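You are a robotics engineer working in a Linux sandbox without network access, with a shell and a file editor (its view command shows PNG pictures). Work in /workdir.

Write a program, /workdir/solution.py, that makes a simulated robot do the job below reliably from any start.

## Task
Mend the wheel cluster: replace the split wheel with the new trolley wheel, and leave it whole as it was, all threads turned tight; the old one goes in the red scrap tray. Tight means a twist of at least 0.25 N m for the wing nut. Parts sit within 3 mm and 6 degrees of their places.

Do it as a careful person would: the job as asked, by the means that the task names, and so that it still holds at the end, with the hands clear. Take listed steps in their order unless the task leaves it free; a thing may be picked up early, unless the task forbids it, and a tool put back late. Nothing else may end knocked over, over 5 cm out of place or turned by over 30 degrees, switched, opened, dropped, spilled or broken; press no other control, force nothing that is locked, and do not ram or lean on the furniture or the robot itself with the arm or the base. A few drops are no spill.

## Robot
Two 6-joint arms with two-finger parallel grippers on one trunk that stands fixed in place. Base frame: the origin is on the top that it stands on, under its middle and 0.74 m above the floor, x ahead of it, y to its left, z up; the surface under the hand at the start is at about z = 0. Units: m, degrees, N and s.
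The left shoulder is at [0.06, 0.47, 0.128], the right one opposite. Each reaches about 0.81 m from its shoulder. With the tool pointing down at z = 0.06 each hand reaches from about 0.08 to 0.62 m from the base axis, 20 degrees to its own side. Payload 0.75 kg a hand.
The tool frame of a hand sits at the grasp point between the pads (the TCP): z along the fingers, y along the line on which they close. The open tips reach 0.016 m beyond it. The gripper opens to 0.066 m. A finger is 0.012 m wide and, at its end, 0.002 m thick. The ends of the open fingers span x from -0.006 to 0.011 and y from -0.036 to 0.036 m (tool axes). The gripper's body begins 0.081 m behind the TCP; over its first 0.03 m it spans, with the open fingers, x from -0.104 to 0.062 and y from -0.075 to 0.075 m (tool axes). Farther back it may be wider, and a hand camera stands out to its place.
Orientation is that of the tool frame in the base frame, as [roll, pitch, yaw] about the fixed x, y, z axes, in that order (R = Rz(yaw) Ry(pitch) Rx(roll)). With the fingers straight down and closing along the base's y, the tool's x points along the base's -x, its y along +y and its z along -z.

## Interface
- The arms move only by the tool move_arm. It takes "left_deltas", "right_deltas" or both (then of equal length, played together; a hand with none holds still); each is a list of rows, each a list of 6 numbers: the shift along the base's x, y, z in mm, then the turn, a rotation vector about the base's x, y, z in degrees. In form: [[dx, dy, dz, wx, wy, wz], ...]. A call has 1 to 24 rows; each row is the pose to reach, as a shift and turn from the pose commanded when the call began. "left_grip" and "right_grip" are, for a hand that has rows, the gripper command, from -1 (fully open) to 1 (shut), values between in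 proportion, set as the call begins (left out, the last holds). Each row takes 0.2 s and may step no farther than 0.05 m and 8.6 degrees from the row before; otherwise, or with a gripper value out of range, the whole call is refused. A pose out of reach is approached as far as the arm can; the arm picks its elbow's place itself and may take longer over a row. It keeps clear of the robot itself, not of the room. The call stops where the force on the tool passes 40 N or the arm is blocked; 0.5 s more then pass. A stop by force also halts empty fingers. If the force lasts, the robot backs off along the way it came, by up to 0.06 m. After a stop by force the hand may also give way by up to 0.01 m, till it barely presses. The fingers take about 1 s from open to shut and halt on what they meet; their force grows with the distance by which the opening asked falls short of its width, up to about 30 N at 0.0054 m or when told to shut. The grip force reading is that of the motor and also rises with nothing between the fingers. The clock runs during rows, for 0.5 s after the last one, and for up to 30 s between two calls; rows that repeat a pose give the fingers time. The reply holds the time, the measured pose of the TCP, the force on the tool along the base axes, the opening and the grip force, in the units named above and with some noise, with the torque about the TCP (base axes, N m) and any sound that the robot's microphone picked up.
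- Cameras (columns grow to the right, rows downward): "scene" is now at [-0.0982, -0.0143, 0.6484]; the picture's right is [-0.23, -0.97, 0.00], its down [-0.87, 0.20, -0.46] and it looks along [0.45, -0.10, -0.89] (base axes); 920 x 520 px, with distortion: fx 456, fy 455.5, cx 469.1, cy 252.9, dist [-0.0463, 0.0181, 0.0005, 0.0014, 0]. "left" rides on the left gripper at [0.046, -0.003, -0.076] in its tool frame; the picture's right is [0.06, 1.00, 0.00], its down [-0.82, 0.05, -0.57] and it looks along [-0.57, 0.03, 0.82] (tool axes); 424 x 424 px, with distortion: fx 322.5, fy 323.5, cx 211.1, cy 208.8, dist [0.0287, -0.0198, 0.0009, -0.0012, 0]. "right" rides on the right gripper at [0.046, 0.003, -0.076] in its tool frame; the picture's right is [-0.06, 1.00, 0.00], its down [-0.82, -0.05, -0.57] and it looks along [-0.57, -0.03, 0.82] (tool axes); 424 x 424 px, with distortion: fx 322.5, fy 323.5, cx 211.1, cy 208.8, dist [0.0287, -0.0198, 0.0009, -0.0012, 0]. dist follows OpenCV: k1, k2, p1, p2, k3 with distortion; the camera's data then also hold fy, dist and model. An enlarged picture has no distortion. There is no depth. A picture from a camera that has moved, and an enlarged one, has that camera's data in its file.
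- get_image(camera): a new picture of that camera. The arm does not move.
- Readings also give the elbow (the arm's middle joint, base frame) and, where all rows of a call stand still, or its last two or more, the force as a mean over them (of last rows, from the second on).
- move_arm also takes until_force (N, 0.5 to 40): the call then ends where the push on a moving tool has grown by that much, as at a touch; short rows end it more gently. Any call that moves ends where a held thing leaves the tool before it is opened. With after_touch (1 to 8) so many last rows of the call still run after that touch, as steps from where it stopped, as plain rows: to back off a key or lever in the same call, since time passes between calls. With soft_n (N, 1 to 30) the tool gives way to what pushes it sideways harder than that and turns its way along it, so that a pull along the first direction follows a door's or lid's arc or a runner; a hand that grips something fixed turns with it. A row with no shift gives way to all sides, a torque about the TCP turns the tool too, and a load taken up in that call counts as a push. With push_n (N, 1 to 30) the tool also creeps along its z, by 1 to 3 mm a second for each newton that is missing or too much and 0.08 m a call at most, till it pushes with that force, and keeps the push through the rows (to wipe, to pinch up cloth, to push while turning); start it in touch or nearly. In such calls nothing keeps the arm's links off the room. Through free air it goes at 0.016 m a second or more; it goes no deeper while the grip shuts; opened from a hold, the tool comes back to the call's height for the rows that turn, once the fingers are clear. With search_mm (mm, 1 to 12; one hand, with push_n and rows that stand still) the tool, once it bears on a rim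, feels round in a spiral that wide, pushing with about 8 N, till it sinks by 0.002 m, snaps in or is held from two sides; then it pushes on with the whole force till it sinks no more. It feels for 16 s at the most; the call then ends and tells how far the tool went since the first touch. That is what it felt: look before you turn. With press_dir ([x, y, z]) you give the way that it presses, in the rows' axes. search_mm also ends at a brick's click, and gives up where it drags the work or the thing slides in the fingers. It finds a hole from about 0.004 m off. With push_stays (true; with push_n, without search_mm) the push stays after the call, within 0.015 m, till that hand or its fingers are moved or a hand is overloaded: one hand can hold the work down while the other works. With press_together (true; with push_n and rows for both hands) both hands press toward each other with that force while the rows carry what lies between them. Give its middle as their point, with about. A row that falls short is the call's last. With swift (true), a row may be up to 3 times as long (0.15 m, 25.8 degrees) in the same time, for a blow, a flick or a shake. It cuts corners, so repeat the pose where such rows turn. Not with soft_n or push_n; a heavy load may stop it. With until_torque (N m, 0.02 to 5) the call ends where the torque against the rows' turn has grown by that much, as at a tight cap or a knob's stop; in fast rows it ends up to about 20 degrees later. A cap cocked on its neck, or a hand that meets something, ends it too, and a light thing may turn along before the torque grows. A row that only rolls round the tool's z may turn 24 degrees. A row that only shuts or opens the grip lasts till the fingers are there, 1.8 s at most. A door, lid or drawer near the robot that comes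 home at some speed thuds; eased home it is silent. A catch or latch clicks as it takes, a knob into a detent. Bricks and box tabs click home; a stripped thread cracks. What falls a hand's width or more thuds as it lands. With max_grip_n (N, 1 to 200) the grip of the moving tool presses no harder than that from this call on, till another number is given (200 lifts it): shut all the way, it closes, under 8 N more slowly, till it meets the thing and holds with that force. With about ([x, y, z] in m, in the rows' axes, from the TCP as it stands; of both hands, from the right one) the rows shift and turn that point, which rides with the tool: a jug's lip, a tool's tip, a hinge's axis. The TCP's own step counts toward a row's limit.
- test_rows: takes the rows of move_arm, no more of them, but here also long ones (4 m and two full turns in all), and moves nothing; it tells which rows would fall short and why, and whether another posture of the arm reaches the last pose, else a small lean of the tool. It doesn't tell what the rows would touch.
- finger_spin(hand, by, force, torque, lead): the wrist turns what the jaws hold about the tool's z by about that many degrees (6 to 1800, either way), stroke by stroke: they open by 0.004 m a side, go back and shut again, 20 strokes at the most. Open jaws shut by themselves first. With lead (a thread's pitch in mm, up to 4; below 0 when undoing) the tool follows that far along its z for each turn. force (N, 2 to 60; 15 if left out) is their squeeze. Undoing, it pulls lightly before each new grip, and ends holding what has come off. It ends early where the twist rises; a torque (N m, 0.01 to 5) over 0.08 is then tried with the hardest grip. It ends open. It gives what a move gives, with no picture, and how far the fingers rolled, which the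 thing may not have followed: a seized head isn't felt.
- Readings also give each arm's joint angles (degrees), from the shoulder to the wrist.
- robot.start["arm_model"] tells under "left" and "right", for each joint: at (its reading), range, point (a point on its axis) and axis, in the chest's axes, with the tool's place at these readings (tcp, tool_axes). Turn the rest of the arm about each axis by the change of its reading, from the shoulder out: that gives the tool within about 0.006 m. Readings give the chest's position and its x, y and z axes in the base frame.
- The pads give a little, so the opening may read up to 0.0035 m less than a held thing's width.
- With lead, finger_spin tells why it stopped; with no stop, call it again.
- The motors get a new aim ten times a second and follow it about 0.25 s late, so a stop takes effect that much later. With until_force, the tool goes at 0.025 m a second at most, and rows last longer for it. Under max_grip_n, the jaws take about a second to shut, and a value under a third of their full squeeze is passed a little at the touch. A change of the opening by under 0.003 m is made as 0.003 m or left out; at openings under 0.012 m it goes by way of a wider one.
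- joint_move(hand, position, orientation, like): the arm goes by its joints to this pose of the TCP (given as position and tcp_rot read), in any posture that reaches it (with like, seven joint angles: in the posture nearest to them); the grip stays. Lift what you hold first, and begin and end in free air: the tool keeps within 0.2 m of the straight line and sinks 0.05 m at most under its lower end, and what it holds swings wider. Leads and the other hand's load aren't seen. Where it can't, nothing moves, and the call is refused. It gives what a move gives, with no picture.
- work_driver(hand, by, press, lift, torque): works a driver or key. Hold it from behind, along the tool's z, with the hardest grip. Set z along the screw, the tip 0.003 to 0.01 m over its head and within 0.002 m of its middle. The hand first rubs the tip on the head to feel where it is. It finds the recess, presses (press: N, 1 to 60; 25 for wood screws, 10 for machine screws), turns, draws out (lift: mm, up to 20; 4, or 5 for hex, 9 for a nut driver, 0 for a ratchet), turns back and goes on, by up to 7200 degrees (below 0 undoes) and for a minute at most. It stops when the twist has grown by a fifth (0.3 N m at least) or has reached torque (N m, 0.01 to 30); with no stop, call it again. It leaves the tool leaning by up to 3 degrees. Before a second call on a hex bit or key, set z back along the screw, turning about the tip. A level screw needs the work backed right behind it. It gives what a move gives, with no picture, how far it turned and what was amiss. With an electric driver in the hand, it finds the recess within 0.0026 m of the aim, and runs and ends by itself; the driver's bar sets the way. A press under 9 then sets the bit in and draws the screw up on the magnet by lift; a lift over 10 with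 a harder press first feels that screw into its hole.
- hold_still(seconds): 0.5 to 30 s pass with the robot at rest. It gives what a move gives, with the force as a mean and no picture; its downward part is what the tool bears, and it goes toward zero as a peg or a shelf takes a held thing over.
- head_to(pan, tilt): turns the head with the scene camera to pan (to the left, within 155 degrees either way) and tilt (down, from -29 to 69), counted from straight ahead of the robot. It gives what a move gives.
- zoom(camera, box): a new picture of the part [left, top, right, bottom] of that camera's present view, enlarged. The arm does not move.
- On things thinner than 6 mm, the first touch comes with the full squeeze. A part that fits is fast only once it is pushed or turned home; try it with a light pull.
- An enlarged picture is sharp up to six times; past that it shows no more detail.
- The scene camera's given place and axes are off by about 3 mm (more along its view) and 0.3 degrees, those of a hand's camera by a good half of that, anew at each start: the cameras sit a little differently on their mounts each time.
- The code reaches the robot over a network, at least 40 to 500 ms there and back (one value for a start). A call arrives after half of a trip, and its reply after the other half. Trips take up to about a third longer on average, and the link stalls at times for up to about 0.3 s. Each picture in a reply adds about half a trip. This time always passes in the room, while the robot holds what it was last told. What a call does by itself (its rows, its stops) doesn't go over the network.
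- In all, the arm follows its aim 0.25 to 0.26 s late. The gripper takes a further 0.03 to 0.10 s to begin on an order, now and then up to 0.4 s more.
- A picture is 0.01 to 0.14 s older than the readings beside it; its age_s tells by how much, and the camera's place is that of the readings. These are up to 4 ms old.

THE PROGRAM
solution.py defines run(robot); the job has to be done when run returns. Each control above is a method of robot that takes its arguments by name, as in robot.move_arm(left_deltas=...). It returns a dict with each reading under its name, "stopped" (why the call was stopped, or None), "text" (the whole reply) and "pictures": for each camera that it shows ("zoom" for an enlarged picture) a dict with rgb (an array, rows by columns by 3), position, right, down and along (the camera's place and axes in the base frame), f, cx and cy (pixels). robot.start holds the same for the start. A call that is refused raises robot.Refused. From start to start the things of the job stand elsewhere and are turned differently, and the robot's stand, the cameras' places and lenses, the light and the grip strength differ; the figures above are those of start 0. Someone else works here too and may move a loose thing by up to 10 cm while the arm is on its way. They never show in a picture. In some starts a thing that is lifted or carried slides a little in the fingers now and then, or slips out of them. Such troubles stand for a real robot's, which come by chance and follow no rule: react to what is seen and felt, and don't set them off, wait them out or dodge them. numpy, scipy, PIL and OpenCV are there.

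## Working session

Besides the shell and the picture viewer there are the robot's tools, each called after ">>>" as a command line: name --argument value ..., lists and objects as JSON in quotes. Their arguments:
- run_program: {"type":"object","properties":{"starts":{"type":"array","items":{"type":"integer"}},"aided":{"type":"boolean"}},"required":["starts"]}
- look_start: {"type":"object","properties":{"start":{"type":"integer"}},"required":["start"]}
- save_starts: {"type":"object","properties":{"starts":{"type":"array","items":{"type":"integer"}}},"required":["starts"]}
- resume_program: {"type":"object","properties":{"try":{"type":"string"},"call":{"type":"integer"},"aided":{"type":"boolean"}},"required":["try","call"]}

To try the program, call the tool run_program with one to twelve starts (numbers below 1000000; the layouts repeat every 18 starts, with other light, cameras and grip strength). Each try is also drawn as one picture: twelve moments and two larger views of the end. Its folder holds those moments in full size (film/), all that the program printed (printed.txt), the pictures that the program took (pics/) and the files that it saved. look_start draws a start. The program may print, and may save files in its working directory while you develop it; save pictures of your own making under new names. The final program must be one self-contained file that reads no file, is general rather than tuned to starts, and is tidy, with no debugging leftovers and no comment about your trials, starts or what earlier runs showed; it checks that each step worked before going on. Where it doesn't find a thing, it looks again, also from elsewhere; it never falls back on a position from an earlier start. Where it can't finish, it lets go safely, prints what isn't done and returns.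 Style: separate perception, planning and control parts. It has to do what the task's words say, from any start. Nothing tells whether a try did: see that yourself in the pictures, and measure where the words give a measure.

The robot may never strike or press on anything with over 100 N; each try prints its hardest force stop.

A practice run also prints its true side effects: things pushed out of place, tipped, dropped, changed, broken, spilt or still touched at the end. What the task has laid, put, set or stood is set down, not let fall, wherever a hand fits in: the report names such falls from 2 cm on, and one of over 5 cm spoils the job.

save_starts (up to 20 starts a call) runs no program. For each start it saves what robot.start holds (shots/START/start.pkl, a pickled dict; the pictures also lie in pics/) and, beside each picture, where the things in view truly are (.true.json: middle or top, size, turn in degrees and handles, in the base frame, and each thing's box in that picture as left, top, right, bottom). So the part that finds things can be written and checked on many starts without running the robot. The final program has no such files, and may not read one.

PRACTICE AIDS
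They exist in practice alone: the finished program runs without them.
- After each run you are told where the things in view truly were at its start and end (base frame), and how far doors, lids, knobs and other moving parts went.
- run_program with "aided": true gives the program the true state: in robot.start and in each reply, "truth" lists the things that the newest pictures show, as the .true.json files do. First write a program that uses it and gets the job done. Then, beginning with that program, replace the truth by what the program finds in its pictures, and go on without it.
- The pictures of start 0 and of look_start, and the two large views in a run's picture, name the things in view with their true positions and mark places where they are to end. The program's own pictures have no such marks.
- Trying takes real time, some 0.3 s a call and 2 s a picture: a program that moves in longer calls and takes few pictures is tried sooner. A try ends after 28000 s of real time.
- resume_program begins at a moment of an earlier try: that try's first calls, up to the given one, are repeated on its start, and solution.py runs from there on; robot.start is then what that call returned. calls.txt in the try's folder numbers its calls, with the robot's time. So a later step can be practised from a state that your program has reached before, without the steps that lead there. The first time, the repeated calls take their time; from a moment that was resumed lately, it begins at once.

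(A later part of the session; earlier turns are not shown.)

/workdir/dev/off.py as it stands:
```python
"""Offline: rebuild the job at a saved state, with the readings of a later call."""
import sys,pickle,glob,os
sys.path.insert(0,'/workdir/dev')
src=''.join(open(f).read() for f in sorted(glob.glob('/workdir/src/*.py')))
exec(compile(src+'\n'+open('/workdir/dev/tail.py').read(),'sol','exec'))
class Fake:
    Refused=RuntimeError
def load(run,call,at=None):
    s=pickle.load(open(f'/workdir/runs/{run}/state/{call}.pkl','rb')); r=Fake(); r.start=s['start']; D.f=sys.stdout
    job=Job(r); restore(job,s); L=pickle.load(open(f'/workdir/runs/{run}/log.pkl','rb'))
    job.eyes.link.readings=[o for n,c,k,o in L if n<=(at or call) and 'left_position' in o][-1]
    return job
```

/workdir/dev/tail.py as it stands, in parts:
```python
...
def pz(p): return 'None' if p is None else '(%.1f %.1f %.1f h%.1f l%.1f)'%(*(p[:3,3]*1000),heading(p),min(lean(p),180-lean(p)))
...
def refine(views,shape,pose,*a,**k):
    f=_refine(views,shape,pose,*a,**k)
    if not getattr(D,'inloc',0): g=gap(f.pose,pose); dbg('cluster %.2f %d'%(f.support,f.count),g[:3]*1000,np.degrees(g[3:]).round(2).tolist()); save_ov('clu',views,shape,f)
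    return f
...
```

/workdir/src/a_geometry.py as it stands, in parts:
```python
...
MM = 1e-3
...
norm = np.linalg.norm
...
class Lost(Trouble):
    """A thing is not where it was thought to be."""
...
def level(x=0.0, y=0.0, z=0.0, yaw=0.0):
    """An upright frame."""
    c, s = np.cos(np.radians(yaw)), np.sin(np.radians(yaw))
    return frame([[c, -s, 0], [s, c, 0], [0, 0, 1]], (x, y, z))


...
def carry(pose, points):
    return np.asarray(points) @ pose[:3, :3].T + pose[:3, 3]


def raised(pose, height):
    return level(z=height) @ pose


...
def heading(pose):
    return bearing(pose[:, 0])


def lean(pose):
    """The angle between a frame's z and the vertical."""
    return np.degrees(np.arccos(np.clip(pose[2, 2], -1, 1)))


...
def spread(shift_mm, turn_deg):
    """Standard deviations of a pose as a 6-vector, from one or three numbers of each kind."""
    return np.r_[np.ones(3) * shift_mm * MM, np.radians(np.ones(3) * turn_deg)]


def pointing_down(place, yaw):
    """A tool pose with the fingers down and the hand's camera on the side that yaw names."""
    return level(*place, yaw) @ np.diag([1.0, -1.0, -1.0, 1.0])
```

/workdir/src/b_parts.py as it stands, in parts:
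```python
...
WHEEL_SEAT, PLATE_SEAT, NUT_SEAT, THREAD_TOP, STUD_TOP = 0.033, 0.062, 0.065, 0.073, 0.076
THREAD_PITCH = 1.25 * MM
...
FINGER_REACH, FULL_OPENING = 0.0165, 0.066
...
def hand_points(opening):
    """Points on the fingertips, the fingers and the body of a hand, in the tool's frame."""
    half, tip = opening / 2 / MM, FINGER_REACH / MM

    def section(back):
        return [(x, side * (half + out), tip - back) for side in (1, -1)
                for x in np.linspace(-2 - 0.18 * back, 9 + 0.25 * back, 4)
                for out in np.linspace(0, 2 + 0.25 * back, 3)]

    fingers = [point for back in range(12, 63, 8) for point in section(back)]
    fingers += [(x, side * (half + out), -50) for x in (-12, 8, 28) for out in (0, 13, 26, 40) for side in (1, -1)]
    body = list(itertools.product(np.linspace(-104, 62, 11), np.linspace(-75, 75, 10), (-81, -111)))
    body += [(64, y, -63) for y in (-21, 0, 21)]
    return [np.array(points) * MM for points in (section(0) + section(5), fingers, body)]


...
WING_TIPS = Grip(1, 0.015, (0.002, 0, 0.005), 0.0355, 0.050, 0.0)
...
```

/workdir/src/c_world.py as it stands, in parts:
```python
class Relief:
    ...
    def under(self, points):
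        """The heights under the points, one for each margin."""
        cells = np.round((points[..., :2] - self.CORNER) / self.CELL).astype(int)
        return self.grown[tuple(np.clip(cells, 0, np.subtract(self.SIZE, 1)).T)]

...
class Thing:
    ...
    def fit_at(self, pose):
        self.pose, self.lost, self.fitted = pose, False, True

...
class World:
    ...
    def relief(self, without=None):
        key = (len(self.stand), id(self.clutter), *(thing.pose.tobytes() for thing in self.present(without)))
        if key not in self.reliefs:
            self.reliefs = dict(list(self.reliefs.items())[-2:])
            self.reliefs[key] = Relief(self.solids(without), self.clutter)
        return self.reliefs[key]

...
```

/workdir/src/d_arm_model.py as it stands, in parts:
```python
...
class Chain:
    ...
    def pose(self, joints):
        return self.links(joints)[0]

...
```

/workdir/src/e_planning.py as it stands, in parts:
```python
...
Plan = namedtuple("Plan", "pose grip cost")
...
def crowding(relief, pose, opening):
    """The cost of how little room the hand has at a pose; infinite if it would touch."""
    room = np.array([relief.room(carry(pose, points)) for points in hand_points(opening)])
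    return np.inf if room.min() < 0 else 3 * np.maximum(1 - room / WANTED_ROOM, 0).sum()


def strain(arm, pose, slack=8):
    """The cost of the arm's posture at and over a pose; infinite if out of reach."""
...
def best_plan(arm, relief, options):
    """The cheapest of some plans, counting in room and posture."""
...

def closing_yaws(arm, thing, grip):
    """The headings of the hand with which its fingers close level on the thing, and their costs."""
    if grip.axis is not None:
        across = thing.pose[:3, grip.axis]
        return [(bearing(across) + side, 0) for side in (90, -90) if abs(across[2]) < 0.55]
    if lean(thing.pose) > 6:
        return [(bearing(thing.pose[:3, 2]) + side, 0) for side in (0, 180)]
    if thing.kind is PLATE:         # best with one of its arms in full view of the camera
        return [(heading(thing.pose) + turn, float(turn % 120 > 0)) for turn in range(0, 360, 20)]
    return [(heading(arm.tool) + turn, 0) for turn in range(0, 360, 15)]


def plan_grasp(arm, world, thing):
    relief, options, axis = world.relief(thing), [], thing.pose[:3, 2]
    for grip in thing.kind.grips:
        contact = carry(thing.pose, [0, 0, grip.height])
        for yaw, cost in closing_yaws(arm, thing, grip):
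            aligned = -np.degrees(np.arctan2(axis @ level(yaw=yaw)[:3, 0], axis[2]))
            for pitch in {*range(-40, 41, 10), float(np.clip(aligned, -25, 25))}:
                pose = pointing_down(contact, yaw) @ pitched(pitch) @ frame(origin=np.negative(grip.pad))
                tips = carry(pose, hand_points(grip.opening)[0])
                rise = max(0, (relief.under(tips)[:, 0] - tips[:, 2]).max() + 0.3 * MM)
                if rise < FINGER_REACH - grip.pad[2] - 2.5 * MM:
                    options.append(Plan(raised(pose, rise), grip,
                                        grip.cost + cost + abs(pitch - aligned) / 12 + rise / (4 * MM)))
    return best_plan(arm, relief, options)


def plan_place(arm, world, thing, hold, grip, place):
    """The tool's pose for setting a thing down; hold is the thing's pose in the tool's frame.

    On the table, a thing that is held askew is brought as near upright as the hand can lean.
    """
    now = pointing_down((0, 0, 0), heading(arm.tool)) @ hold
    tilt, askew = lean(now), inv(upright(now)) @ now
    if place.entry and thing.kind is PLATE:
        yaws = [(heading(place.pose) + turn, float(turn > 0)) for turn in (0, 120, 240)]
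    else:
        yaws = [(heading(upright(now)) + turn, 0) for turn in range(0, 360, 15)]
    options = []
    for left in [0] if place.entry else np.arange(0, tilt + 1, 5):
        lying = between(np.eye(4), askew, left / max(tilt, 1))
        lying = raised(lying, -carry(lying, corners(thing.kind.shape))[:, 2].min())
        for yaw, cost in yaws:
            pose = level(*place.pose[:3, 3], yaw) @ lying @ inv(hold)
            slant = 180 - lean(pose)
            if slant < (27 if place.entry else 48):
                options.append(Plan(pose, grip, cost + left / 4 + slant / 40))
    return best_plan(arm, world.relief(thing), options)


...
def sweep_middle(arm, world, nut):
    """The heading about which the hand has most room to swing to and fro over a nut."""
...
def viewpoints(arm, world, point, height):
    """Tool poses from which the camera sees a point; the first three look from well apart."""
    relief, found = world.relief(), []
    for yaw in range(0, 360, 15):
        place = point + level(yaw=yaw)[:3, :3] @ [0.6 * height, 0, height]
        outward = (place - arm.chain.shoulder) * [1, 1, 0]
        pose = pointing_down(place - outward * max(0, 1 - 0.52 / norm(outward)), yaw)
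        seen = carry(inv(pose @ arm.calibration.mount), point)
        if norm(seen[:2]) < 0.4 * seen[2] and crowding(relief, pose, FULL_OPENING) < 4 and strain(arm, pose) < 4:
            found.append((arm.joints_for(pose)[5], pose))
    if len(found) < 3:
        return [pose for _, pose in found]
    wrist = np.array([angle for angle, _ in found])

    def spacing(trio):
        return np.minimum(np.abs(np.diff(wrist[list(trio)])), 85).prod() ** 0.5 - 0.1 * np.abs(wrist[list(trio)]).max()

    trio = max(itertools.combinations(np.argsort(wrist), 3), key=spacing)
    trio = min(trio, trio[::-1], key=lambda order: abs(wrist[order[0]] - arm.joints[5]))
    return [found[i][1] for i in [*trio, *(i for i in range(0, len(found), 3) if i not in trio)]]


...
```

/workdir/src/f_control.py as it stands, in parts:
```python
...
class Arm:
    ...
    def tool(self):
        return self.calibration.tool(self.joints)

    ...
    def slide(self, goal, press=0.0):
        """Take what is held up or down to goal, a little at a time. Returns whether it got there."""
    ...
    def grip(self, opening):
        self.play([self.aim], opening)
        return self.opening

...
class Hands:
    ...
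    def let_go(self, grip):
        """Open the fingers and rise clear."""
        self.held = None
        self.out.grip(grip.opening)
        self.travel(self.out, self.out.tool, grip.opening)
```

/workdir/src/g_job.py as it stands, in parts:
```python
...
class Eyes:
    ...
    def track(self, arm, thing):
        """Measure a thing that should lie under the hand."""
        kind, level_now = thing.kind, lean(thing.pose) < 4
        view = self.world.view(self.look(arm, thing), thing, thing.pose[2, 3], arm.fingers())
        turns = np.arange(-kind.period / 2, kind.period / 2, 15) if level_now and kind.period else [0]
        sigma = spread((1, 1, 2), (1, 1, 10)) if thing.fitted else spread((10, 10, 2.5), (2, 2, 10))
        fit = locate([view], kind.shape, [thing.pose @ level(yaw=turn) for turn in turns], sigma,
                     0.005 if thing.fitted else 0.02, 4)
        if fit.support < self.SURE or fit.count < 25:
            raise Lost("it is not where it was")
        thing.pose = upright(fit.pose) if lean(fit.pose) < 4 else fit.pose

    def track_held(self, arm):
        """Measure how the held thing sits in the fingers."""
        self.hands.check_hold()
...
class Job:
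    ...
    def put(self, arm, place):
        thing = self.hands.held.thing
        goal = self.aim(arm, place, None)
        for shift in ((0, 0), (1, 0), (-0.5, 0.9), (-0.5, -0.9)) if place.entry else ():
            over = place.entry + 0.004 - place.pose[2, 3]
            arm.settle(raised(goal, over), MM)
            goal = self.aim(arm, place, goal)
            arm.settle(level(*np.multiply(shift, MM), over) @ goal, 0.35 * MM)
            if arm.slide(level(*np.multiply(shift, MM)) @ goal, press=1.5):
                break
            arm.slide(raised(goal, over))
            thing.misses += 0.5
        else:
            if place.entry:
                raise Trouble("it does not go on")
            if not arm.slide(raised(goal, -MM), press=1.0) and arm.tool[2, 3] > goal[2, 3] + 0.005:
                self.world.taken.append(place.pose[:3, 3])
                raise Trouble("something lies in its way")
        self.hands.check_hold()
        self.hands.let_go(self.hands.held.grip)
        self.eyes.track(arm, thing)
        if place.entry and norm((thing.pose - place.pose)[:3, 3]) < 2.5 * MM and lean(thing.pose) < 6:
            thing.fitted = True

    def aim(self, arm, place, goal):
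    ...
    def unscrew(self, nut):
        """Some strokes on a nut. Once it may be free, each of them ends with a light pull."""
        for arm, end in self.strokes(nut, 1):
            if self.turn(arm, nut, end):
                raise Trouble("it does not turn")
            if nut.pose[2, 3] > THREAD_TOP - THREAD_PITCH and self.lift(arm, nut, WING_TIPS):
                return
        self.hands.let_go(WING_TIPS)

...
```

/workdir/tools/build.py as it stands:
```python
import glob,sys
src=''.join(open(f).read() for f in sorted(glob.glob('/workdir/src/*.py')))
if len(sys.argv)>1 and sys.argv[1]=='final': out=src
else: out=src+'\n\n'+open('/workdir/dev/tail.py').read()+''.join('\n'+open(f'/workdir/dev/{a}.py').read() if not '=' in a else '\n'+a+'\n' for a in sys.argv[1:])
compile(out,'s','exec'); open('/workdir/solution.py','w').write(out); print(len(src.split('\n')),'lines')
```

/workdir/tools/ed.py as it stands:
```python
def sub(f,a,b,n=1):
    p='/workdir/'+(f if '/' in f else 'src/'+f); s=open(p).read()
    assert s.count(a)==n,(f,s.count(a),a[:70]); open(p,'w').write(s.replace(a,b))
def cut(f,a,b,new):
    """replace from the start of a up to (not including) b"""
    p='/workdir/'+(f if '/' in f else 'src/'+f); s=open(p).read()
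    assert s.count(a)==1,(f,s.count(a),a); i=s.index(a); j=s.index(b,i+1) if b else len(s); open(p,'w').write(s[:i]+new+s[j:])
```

View /workdir/view/m2.jpg

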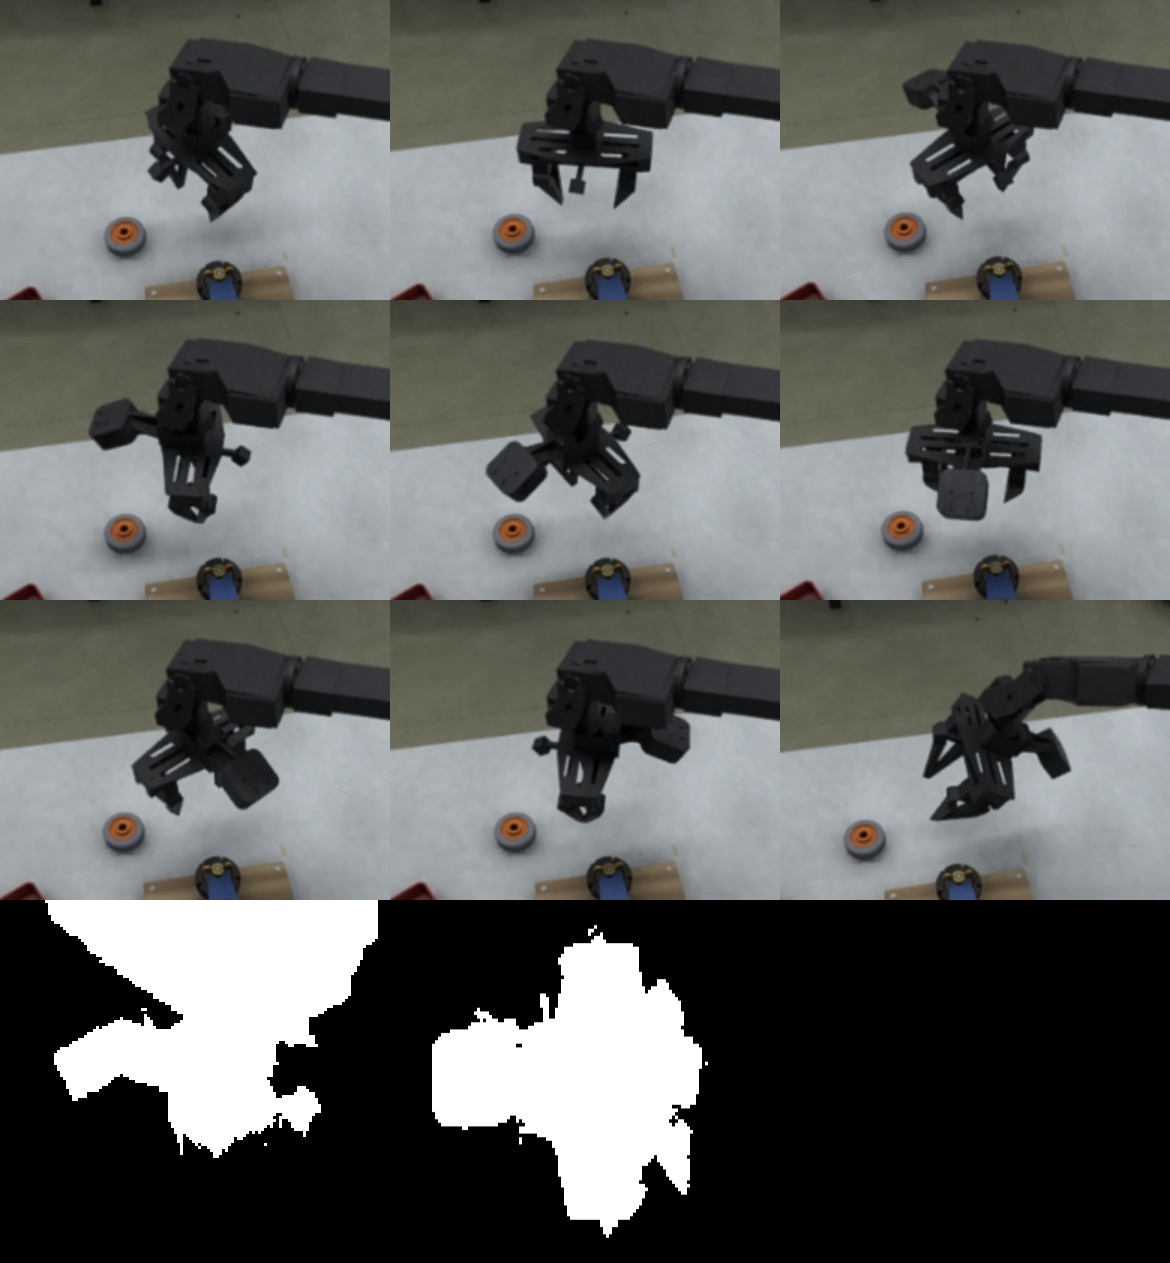

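```bash
cd /workdir; cat > /tmp/e.py <<'E'
exec(open('/workdir/tools/ed.py').read())
cut('b_parts.py','    body = list(itertools','    return [np.array(points)','''    rail = itertools.product((-30, -12, 7, 26), np.linspace(-76, 76, 9), (-66, -111))
    bracket = [(x, y, z) for y in (-26, 0, 26) for x, z in
               ((-48, -100), (-66, -102), (-84, -96), (-102, -87), (-114, -112), (-85, -130))]
    camera = itertools.product((42, 63), (-14, 14), (-66, -92))
    wrist = itertools.product((-35, 0, 35), (-35, 0, 35), (-140, -190))
    body = [*rail, *bracket, *camera, *wrist]
''')
sub('e_planning.py','''        if norm(seen[:2]) < 0.4 * seen[2] and crowding(relief, pose, FULL_OPENING) < 4 and strain(arm, pose) < 4:
''','''        near_by = [level(*shift) @ pose for shift in itertools.product((-leeway, leeway), repeat=2)]
        if (norm(seen[:2]) < 0.4 * seen[2] and all(crowding(relief, other, FULL_OPENING) < 4 for other in near_by)
                and strain(arm, pose) < 4):
''')
sub('e_planning.py','''    relief, found = world.relief(), []
''','''    relief, found = world.relief(), []
    leeway = 0.003 if arm.calibration.views else 0.022
''')
sub('e_planning.py','''                tips = carry(pose, hand_points(grip.opening)[0])
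                rise = max(0, (relief.under(tips)[:, 0] - tips[:, 2]).max() + 0.3 * MM)
''','''                rise = tip_rise(relief, pose, grip)
''')
sub('e_planning.py','''def closing_yaws(''','''def tip_rise(relief, pose, grip):
    """How much higher the hand has to be for its fingertips to touch nothing."""
    tips = carry(pose, hand_points(grip.opening)[0])
    return max(0, (relief.under(tips)[:, 0] - tips[:, 2]).max() + 0.3 * MM)


def closing_yaws(''')
sub('e_planning.py','''    options = []
    for left in''','''    relief, options = world.relief(thing), []
    for left in''')
sub('e_planning.py','''            slant = 180 - lean(pose)
            if slant < (27 if place.entry else 48):
                options.append(Plan(pose, grip, cost + left / 4 + slant / 40))
    return best_plan(arm, world.relief(thing), options)
''','''            slant, rise = 180 - lean(pose), tip_rise(relief, pose, grip)
            if slant < (27 if place.entry else 48) and rise < 10 * MM:
                options.append(Plan(raised(pose, rise), grip, cost + left / 4 + slant / 40 + rise / (2 * MM)))
    return best_plan(arm, relief, options)
''')
sub('g_job.py','''            raise Lost("it is not where it was")
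''','''            raise Lost("it is not where it was")
        if thing.fitted and abs(fit.pose[2, 3] - thing.pose[2, 3]) < 2 * MM:
            known = level(*thing.pose[:3, 3], heading(fit.pose))
            fit = refine([view], kind.shape, fit.pose, known, spread((1, 1, 0.05), (0.2, 0.2, 10)), 3)
''')
sub('g_job.py','nut.pose[2, 3] > THREAD_TOP - THREAD_PITCH and','nut.pose[2, 3] > THREAD_TOP - 1.3 * THREAD_PITCH and')
sub('g_job.py','if not arm.slide(raised(goal, -MM), press=1.0) and arm.tool[2, 3] > goal[2, 3] + 0.005:','if not arm.slide(goal):')
sub('g_job.py','''        self.hands.let_go(self.hands.held.grip)
        self.eyes.track(arm, thing)
        if place.entry and norm((thing.pose - place.pose)[:3, 3]) < 2.5 * MM and lean(thing.pose) < 6:
            thing.fitted = True
''','''        self.hands.let_go(self.hands.held.grip)
        self.eyes.track(arm, thing)
        if place.entry and norm((thing.pose - place.pose)[:3, 3]) < 2.5 * MM and lean(thing.pose) < 6:
            thing.fit_at(level(*place.pose[:3, 3], heading(thing.pose)))
''')
sub('dev/tail.py',"if not getattr(D,'inloc',0): g=","if not getattr(D,'inloc',0) and len(shape)>15: g=")
E
python3 /tmp/e.py; python3 tools/build.py; cat > dev/t12.py <<'E'
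exec(open('/workdir/dev/off.py').read())
job=load('014_start15',196); arm=job.hands.out; print(pz(arm.tool),arm.joints)
nut=job.nuts[2]; rel=job.world.relief(nut)
place = [*nut.pose[:2, 3], NUT_SEAT + WING_TIPS.height + WING_TIPS.pad[2]]
print([(int(y),float(round(crowding(rel, pointing_down(place, y), WING_TIPS.opening),1))) for y in np.arange(0,360,15)], sweep_middle(arm,job.world,nut))
E
python3 dev/t12.py
```

```text
1775 lines
(128.1 -8.2 86.3 h-59.1 l0.2) [-81.   23.5  84.2  -2.4  71.4  40.2]
[(0, inf), (15, inf), (30, 1.7), (45, 0.0), (60, 0.9), (75, 0.0), (90, 0.0), (105, 0.9), (120, 0.0), (135, 0.0), (150, 0.0), (165, 0.0), (180, 0.0), (195, 0.0), (210, 0.0), (225, 0.0), (240, 0.0), (255, 0.0), (270, 0.0), (285, 0.9), (300, 0.0), (315, 0.0), (330, inf), (345, inf)] 210
```

>>> run_program --starts '[0,15,11,4]' --aided true

```text
start 0: the program ran to its end; ended at 1581 s after 827 calls; force stops 0; side effects: none; picture: runs/017_start0/film.png
truly, at the start (base frame, m): trolley wheel middle [0.27, 0.013, 0.047], turned -90.0 degrees; trolley wheel middle [0.27, 0.117, 0.047], turned -90.0 degrees; trolley wheel middle [0.184, -0.106, 0.014], turned 33.0 degrees; star plate middle [0.225, 0.065, 0.073], turned -90.0 degrees; wing nut middle [0.27, 0.013, 0.075], turned -90.0 degrees; wing nut middle [0.27, 0.117, 0.075], turned -90.0 degrees; wing nut middle [0.18, 0.065, 0.075], turned -90.0 degrees; split wheel middle [0.18, 0.065, 0.047], turned -90.0 degrees; red scrap tray top [0.181, -0.294, 0.004], turned -98.0 degrees; wheel cluster leaflet middle [0.459, -0.04, 0.133], turned -99.0 degrees; scrap tray middle [0.181, -0.294, 0.015], turned -98.0 degrees
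truly, at the end (base frame, m): trolley wheel middle [0.27, 0.013, 0.047], turned -90.0 degrees; trolley wheel middle [0.27, 0.117, 0.047], turned -90.0 degrees; trolley wheel middle [0.18, 0.065, 0.047], turned 47.0 degrees; star plate middle [0.225, 0.066, 0.072], turned -90.0 degrees; wing nut middle [0.27, 0.013, 0.075], turned -129.0 degrees; wing nut middle [0.27, 0.117, 0.075], turned -102.0 degrees; wing nut middle [0.18, 0.065, 0.075], turned -116.0 degrees; split wheel middle [0.185, -0.298, 0.018], turned -105.0 degrees; red scrap tray top [0.183, -0.293, 0.004], turned -98.0 degrees; scrap tray middle [0.183, -0.293, 0.015], turned -98.0 degrees
Done: find the parts.
Done: take off wing nut 1.
Done: take off wing nut 2.
Done: take off wing nut 3.
Done: take off the star plate.
  split wheel: it does not come off
  split wheel: it does not come off
Done: put the split wheel in the scrap tray.
Done: fit the new wheel.
Done: put the star plate back.
Done: tighten wing nut 1.
  wing nut 2: the fingers slipped off its wings
Done: tighten wing nut 2.
  wing nut 3: the fingers slipped off its wings
  wing nut 3: the fingers slipped off its wings
  wing nut 3: the fingers slipped off its wings
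Done: tighten wing nut 3.

start 15: the program ran to its end; ended at 1725 s after 840 calls; force stops 0; side effects: none; picture: runs/017_start15/film.png
truly, at the start (base frame, m): trolley wheel middle [0.13, -0.013, 0.047], turned 90.0 degrees; trolley wheel middle [0.13, -0.117, 0.047], turned 90.0 degrees; trolley wheel middle [0.336, 0.055, 0.014], turned -160.0 degrees; star plate middle [0.175, -0.065, 0.073], turned 90.0 degrees; wing nut middle [0.13, -0.013, 0.075], turned 90.0 degrees; wing nut middle [0.13, -0.117, 0.075], turned 90.0 degrees; wing nut middle [0.22, -0.065, 0.075], turned 90.0 degrees; split wheel middle [0.22, -0.065, 0.047], turned 90.0 degrees; red scrap tray top [0.184, 0.208, 0.004], turned 28.0 degrees; scrap tray middle [0.184, 0.208, 0.015], turned 28.0 degrees
truly, at the end (base frame, m): trolley wheel middle [0.13, -0.013, 0.047], turned 90.0 degrees; trolley wheel middle [0.13, -0.117, 0.047], turned 90.0 degrees; trolley wheel middle [0.22, -0.065, 0.047], turned -175.0 degrees; star plate middle [0.175, -0.066, 0.072], turned 90.0 degrees; wing nut middle [0.13, -0.013, 0.075], turned 16.0 degrees; wing nut middle [0.13, -0.117, 0.075], turned -151.0 degrees; wing nut middle [0.22, -0.065, 0.075], turned -134.0 degrees; split wheel middle [0.188, 0.208, 0.018], turned 100.0 degrees; red scrap tray top [0.185, 0.206, 0.004], turned 28.0 degrees; scrap tray middle [0.185, 0.206, 0.015], turned 28.0 degrees
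Done: find the parts.
Done: take off wing nut 1.
Done: take off wing nut 2.
Done: take off wing nut 3.
Done: take off the star plate.
Done: put the split wheel in the scrap tray.
Done: fit the new wheel.
Done: put the star plate back.
  wing nut 1: the fingers slipped off its wings
  wing nut 1: the fingers slipped off its wings
  wing nut 1: the fingers slipped off its wings
  wing nut 1: the fingers slipped off its wings
Done: tighten wing nut 1.
Done: tighten wing nut 2.
Done: tighten wing nut 3.

start 11: the program ran to its end; ended at 1551 s after 752 calls; force stops 1, the hardest at 40 N; side effects: none; picture: runs/017_start11/film.png
truly, at the start (base frame, m): trolley wheel middle [0.32, -0.037, 0.047], turned -90.0 degrees; trolley wheel middle [0.32, 0.067, 0.047], turned -90.0 degrees; trolley wheel middle [0.113, -0.187, 0.014], turned 38.0 degrees; star plate middle [0.275, 0.015, 0.073], turned -90.0 degrees; wing nut middle [0.32, -0.037, 0.075], turned -90.0 degrees; wing nut middle [0.32, 0.067, 0.075], turned -90.0 degrees; wing nut middle [0.23, 0.015, 0.075], turned -90.0 degrees; split wheel middle [0.23, 0.015, 0.047], turned -90.0 degrees; red scrap tray top [0.321, -0.35, 0.004], turned -101.0 degrees; scrap tray middle [0.321, -0.35, 0.015], turned -101.0 degrees; wheel cluster leaflet middle [0.533, -0.01, 0.133], turned -101.0 degrees
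truly, at the end (base frame, m): trolley wheel middle [0.32, -0.037, 0.047], turned -90.0 degrees; trolley wheel middle [0.32, 0.067, 0.047], turned -90.0 degrees; trolley wheel middle [0.23, 0.015, 0.047], turned 22.0 degrees; star plate middle [0.276, 0.015, 0.072], turned -90.0 degrees; wing nut middle [0.32, -0.037, 0.075], turned 23.0 degrees; wing nut middle [0.32, 0.067, 0.075], turned -84.0 degrees; wing nut middle [0.23, 0.015, 0.075], turned 98.0 degrees; split wheel middle [0.335, -0.349, 0.018], turned -135.0 degrees; red scrap tray top [0.322, -0.349, 0.004], turned -101.0 degrees; scrap tray middle [0.322, -0.349, 0.015], turned -101.0 degrees; small parcel middle [0.305, 0.78, 0.027], turned -93.0 degrees; small parcel middle [0.155, 0.78, 0.016], turned 88.0 degrees
Done: find the parts.
Done: take off wing nut 1.
Done: take off wing nut 2.
Done: take off wing nut 3.
Done: take off the star plate.
Done: put the split wheel in the scrap tray.
Done: fit the new wheel.
Done: put the star plate back.
  wing nut 1: stopped in row 5 (left hand): the force on the tool passed its limit at 40 N (the readings are from after the stop); the commanded pose is now the measured one
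Done: tighten wing nut 1.
  wing nut 2: the fingers slipped off its wings
Done: tighten wing nut 2.
Done: tighten wing nut 3.

start 4: the program ran to its end; ended at 639 s after 279 calls; force stops 0; side effects: stair plate is still touched; picture: runs/017_start4/film.png
truly, at the start (base frame, m): trolley wheel middle [0.27, 0.013, 0.047], turned -90.0 degrees; trolley wheel middle [0.27, 0.117, 0.047], turned -90.0 degrees; trolley wheel middle [0.105, 0.011, 0.014], turned 21.0 degrees; star plate middle [0.225, 0.065, 0.073], turned -90.0 degrees; wing nut middle [0.27, 0.013, 0.075], turned -90.0 degrees; wing nut middle [0.27, 0.117, 0.075], turned -90.0 degrees; wing nut middle [0.18, 0.065, 0.075], turned -90.0 degrees; split wheel middle [0.18, 0.065, 0.047], turned -90.0 degrees; red scrap tray top [0.3, -0.268, 0.004], turned -113.0 degrees; wheel cluster leaflet middle [0.465, 0.1, 0.133], turned -76.0 degrees; scrap tray middle [0.3, -0.268, 0.015], turned -113.0 degrees
truly, at the end (base frame, m): trolley wheel middle [0.27, 0.013, 0.047], turned -90.0 degrees; trolley wheel middle [0.27, 0.117, 0.047], turned -90.0 degrees; trolley wheel middle [0.105, 0.011, 0.014], turned 21.0 degrees; star plate middle [0.225, 0.066, 0.092], turned -90.0 degrees; wing nut middle [0.197, 0.218, 0.01], turned -60.0 degrees; wing nut middle [0.266, 0.217, 0.01], turned 136.0 degrees; wing nut middle [0.098, 0.135, 0.01], turned -89.0 degrees; split wheel middle [0.18, 0.065, 0.047], turned -90.0 degrees; red scrap tray top [0.3, -0.268, 0.004], turned -113.0 degrees; wheel cluster leaflet middle [0.465, 0.1, 0.133], turned -76.0 degrees; scrap tray middle [0.3, -0.268, 0.015], turned -113.0 degrees
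Done: find the parts.
Done: take off wing nut 1.
Done: take off wing nut 2.
Done: take off wing nut 3.
  star plate: there is no room on the table
  star plate: there is no room on the table
  star plate: there is no room on the table
  star plate: there is no room on the table
  star plate: there is no room on the table
  star plate: there is no room on the table
  star plate: there is no room on the table
  star plate: there is no room on the table
Stopped: there is no room on the table. Not done: take off the star plate; put the split wheel in the scrap tray; fit the new wheel; put the star plate back; tighten wing nut 1; tighten wing nut 2; tighten wing nut 3.
  star plate: there is no room on the table
  star plate: there is no room on the table
  star plate: there is no room on the table
  star plate: there is no room on the table
  star plate: there is no room on the table
  star plate: there is no room on the table
  star plate: there is no room on the table
  star plate: there is no room on the table
The hands are not clear: there is no room on the table.
```

```bash
cd /workdir; grep -B9 -m2 "slipped off" runs/017_start0/dbg.txt | grep -v -E "cluster|locate" | cut -c1-175; echo; grep -B7 -m3 "slipped off" runs/017_start15/dbg.txt | grep -v -E "cluster|locate" | cut -c1-175; echo;  grep -B8 -A2 -m1 "40 N" runs/017_start11/dbg.txt | grep -v -E "cluster|locate" | cut -c1-175; echo; grep -B8 -m2 "not come off" runs/017_start0/dbg.txt | grep -v -E "cluster|locate" | cut -c1-175
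```

```text
 594 1226.5   turn left wing nut 2 36.5 -> False j6 37.8 M 0.25 open 34.9 z 86.0 F [ 0.8 -1.8  0. ] truth-est [ 0.2  0.4 -0.3] yaw -92.0 tilt 0
 595 1227.4   turn left wing nut 2 33.8 -> False j6 34.9 M 0.26 open 34.6 z 85.9 F [ 3.9 -4.3  0.1] truth-est [ 0.2  0.4 -0.3] yaw -92.0 tilt 0
 596 1228.2   turn left wing nut 2 30.9 -> False j6 32.6 M 0.27 open 34.1 z 85.8 F [ 2.9 -3.3 -1.9] truth-est [ 0.2  0.4 -0.3] yaw -92.0 tilt 0
 597 1229.2   turn left wing nut 2 28.6 -> False j6 30.4 M 0.22 open 33.1 z 86.0 F [ 1.6 -0.4 -1.6] truth-est [ 0.2  0.4 -0.3] yaw -92.0 tilt 0
 598 1230.1   turn left wing nut 2 26.4 -> False j6 28.3 M 0.32 open 33.1 z 86.0 F [ 0.7 -0.7 -2.2] truth-est [ 0.2  0.4 -0.3] yaw -94.0 tilt 0
 599 1231.0   turn left wing nut 2 24.3 -> False j6 26.1 M 0.31 open 33.0 z 86.0 F [ 1.7 -1.4 -1.2] truth-est [ 0.2  0.4 -0.3] yaw -96.0 tilt 0
 600 1231.8   turn left wing nut 2 22.1 -> False j6 23.9 M 0.37 open 33.0 z 86.0 F [ 1.4 -4.  -0.2] truth-est [ 0.2  0.4 -0.3] yaw -98.0 tilt 0
 601 1232.7   turn left wing nut 2 19.9 -> False j6 22.3 M 0.44 open 32.9 z 86.0 F [ 5.4 -9.2  0. ] truth-est [ 0.2  0.4 -0.3] yaw -99.0 tilt 0
 602 1233.5   turn left wing nut 2 18.3 -> False j6 20.8 M 0.42 open 32.9 z 86.0 F [ 4.9 -7.7 -0.3] truth-est [ 0.2  0.4 -0.3] yaw -101.0 tilt 0
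 603 1234.4   !! turn left wing nut 2 16.8 Trouble the fingers slipped off its wings
--
 720 1455.8   turn left wing nut 3 15.7 -> False j6 16.7 M 0.23 open 35.0 z 85.8 F [-0.6  0.7 -0.1] truth-est [ 0.5  0.5 -0.3] yaw -120.0 tilt 0
 721 1456.6   turn left wing nut 3 12.7 -> False j6 14.1 M 0.31 open 35.0 z 85.8 F [0.3 0.  0. ] truth-est [ 0.5  0.5 -0.3] yaw -122.0 tilt 0
 722 1457.5   turn left wing nut 3 10.1 -> False j6 11.2 M 0.24 open 34.6 z 85.8 F [ 1.2 -5.9 -0.3] truth-est [ 0.5  0.5 -0.3] yaw -122.0 tilt 0
 723 1458.3   turn left wing nut 3 7.2 -> False j6 8.0 M 0.20 open 34.0 z 85.9 F [ 2.4 -6.9 -0.2] truth-est [ 0.5  0.5 -0.3] yaw -122.0 tilt 0
 724 1459.4   turn left wing nut 3 4.0 -> False j6 5.8 M 0.38 open 33.4 z 85.9 F [ 0.9 -2.3 -0.9] truth-est [ 0.5  0.5 -0.3] yaw -123.0 tilt 0
 725 1460.2   turn left wing nut 3 1.8 -> False j6 3.8 M 0.40 open 33.2 z 85.9 F [ 4.2 -9.3 -0.6] truth-est [ 0.5  0.5 -0.3] yaw -124.0 tilt 0
 726 1461.1   turn left wing nut 3 -0.2 -> False j6 1.9 M 0.45 open 33.1 z 85.7 F [ 3.1 -8.1  0.3] truth-est [ 0.5  0.5 -0.3] yaw -126.0 tilt 0
 727 1461.9   turn left wing nut 3 -2.1 -> False j6 0.1 M 0.47 open 33.1 z 85.7 F [ 1.8 -4.9 -0.3] truth-est [ 0.5  0.5 -0.3] yaw -128.0 tilt 0
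 728 1462.8   turn left wing nut 3 -3.9 -> False j6 -2.2 M 0.00 open 32.8 z 85.7 F [  3.7 -11.2   0. ] truth-est [ 0.5  0.5 -0.3] yaw -129.0 tilt 0
 729 1463.6   !! turn left wing nut 3 -6.2 Trouble the fingers slipped off its wings

 497 1118.9   turn right wing nut 1 57.6 -> False j6 58.5 M 0.11 open 34.1 z 87.0 F [ 0.8  3.6 -0.3] truth-est [-0.7 -0.5 -0.4] yaw -121.0 tilt 0
 498 1119.8   turn right wing nut 1 54.5 -> False j6 55.7 M 0.29 open 32.9 z 87.0 F [1.2 5.6 0.7] truth-est [-0.7 -0.5 -0.4] yaw -122.0 tilt 0
 499 1120.8   turn right wing nut 1 51.7 -> False j6 53.7 M 0.36 open 32.8 z 87.0 F [0.9 3.9 0. ] truth-est [-0.7 -0.5 -0.4] yaw -124.0 tilt 0
 500 1121.8   turn right wing nut 1 49.7 -> False j6 51.8 M 0.34 open 32.8 z 87.0 F [-0.2  3.8 -0.5] truth-est [-0.7 -0.5 -0.4] yaw -125.0 tilt 0
 501 1122.9   turn right wing nut 1 47.8 -> False j6 49.9 M 0.37 open 32.6 z 87.0 F [ 1.9  5.1 -0.6] truth-est [-0.7 -0.5 -0.3] yaw -127.0 tilt 0
 502 1123.8   turn right wing nut 1 45.9 -> False j6 48.0 M 0.43 open 32.6 z 87.0 F [ 1.2  3.7 -1. ] truth-est [-0.7 -0.5 -0.3] yaw -129.0 tilt 0
 503 1124.8   turn right wing nut 1 44.0 -> False j6 46.3 M 0.46 open 32.5 z 87.1 F [ 0.6  4.7 -0.4] truth-est [-0.7 -0.5 -0.3] yaw -130.0 tilt 0
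 504 1125.8   !! turn right wing nut 1 42.3 Trouble the fingers slipped off its wings
--
 520 1151.6   turn right wing nut 1 -82.7 -> True j6 73.7 M -0.05 open 35.0 z 85.2 F [ 1.3  3.  -0.5] truth-est [-0.6 -0.4 -0.3] yaw -115.0 tilt 0
 521 1152.6   turn right wing nut 1 69.7 -> False j6 70.7 M 0.21 open 35.0 z 85.2 F [1.6 3.1 0.8] truth-est [-0.6 -0.4 -0.3] yaw -118.0 tilt 0
 522 1153.6   turn right wing nut 1 66.7 -> False j6 67.7 M 0.17 open 34.8 z 85.2 F [0.1 1.4 0.2] truth-est [-0.6 -0.4 -0.3] yaw -119.0 tilt 0
 523 1154.5   turn right wing nut 1 63.7 -> False j6 65.0 M 0.25 open 34.5 z 85.2 F [-1.7  1.  -0.8] truth-est [-0.6 -0.4 -0.3] yaw -120.0 tilt 0
 524 1155.5   turn right wing nut 1 61.0 -> False j6 61.6 M 0.10 open 34.1 z 85.2 F [-1.1  2.3  0.1] truth-est [-0.6 -0.4 -0.3] yaw -120.0 tilt 0
 525 1156.7   turn right wing nut 1 57.6 -> False j6 58.0 M 0.09 open 32.8 z 85.2 F [ 0.8  4.9 -2. ] truth-est [-0.6 -0.4 -0.2] yaw -120.0 tilt 0
 526 1157.6   turn right wing nut 1 54.0 -> False j6 55.3 M 0.22 open 32.4 z 85.2 F [1.2 7.7 0.9] truth-est [-0.6 -0.4 -0.2] yaw -121.0 tilt 0
 527 1158.6   !! turn right wing nut 1 51.3 Trouble the fingers slipped off its wings
--
 541 1180.4   turn right wing nut 1 64.5 -> False j6 66.0 M 0.15 open 32.5 z 83.4 F [2.3 7.4 0. ] truth-est [-0.6 -0.5 -0.1] yaw -113.0 tilt 0
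 542 1181.4   turn right wing nut 1 62.0 -> False j6 63.3 M 0.15 open 32.4 z 83.4 F [ 1.9  8.2 -0.1] truth-est [-0.6 -0.5 -0.1] yaw -115.0 tilt 0
 543 1182.3   turn right wing nut 1 59.3 -> False j6 60.5 M 0.18 open 32.4 z 83.3 F [ 0.3  2.9 -1.7] truth-est [-0.6 -0.5 -0.1] yaw -118.0 tilt 0
 544 1183.3   turn right wing nut 1 56.5 -> False j6 58.3 M 0.29 open 32.4 z 83.3 F [ 1.   6.2 -0.1] truth-est [-0.6 -0.5 -0.1] yaw -120.0 tilt 0
 545 1184.3   turn right wing nut 1 54.3 -> False j6 56.0 M 0.26 open 32.2 z 83.3 F [-0.6 -1.6 -3.3] truth-est [-0.6 -0.5 -0.1] yaw -122.0 tilt 0
 546 1185.3   turn right wing nut 1 52.0 -> False j6 53.8 M 0.34 open 32.2 z 83.3 F [-0.7  2.6 -0.9] truth-est [-0.6 -0.5 -0.1] yaw -124.0 tilt 0
 547 1186.3   turn right wing nut 1 49.8 -> False j6 51.6 M 0.27 open 31.7 z 83.3 F [-0.2  2.2 -3.2] truth-est [-0.6 -0.5 -0.1] yaw -124.0 tilt 0
 548 1187.2   !! turn right wing nut 1 47.6 Trouble the fingers slipped off its wings

 413  908.0   track_held left -> hold (2.0 0.0 19.0 h-179.8 l1.9) (227.0 17.2 95.1 h0.5 l1.4)truth-est [ 0.2 -0.4  0.9] yaw -89.0 tilt 1
 417  915.0   settle (228.8 15.6 99.1 h-179.3 l1.9) 0.0 -> [-0.1  0.6  0.6]
 418  915.0   track_held left -> hold (2.1 -0.0 18.8 h-179.9 l1.4) (227.5 14.9 79.6 h0.8 l0.8)truth-est [ 0.  -0.1  0.4] yaw -89.0 tilt 2
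 424  924.7   settle (229.2 15.5 98.8 h-179.2 l1.4) 0.0 -> [-0.1  0.2 -0.1]
 425  926.3   STOP move_arm stopped in row 5 (left hand): the force on the tool passed its limit at 40 N (the readings are from after the stop); the commanded pose is now the 
 425  926.3   !! slide (229.2 15.5 91.8 h-179.2 l1.4) Trouble stopped in row 5 (left hand): the force on the tool passed its limit at 40 N (the readings are from after the sto
 425  926.3  == tighten wing nut 1

 278  634.2   track right split wheel -> (182.2 71.7 33.0 h179.5 l0.0)truth-est [ 0.1 -0.  -0. ] yaw -90.0 tilt 0
 282  641.9   settle (179.2 71.7 80.0 h0.3 l0.0) 0.0 -> [ 0.5  0.2 -0.7]
 287  650.2   settle (179.2 71.7 55.0 h0.3 l0.0) -> [-0.2 -0.4 -0.5]
 288  651.8   shut  -> 59.0
 289  653.9   slide (179.2 71.7 103.5 h0.3 l0.1) -> False [ 0.2  1.  44.9] F [ 1.7  6.1 -2.5]
 292  659.6   travel right (179.2 72.1 55.5 h0.2 l0.1) 0.1 -> (178.6 70.6 102.2 h0.2 l0.6)
 292  659.6   !! pick right split wheel Trouble it does not come off
--
 294  664.4   track right split wheel -> (182.1 71.6 33.0 h-179.9 l0.0)truth-est [ 0.2 -1.  -0. ] yaw -90.0 tilt 0
 295  667.5   settle (179.1 71.6 80.0 h0.4 l0.0) 0.0 -> [ 0.3 -0.3  1.4]
 297  671.1   settle (179.1 71.6 55.0 h0.4 l0.0) -> [ 0.3 -0.4  0.1]
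 298  672.7   shut  -> 59.0
 300  677.0   slide (178.8 71.9 102.8 h0.5 l0.0) -> False [ 0.6  0.3 37.9] F [-0.2 -0.3 -7. ]
 303  682.9   travel right (178.4 71.7 54.7 h0.5 l0.2) 0.1 -> (178.6 71.9 104.9 h0.5 l0.2)
 303  682.9   !! pick right split wheel Trouble it does not come off
```

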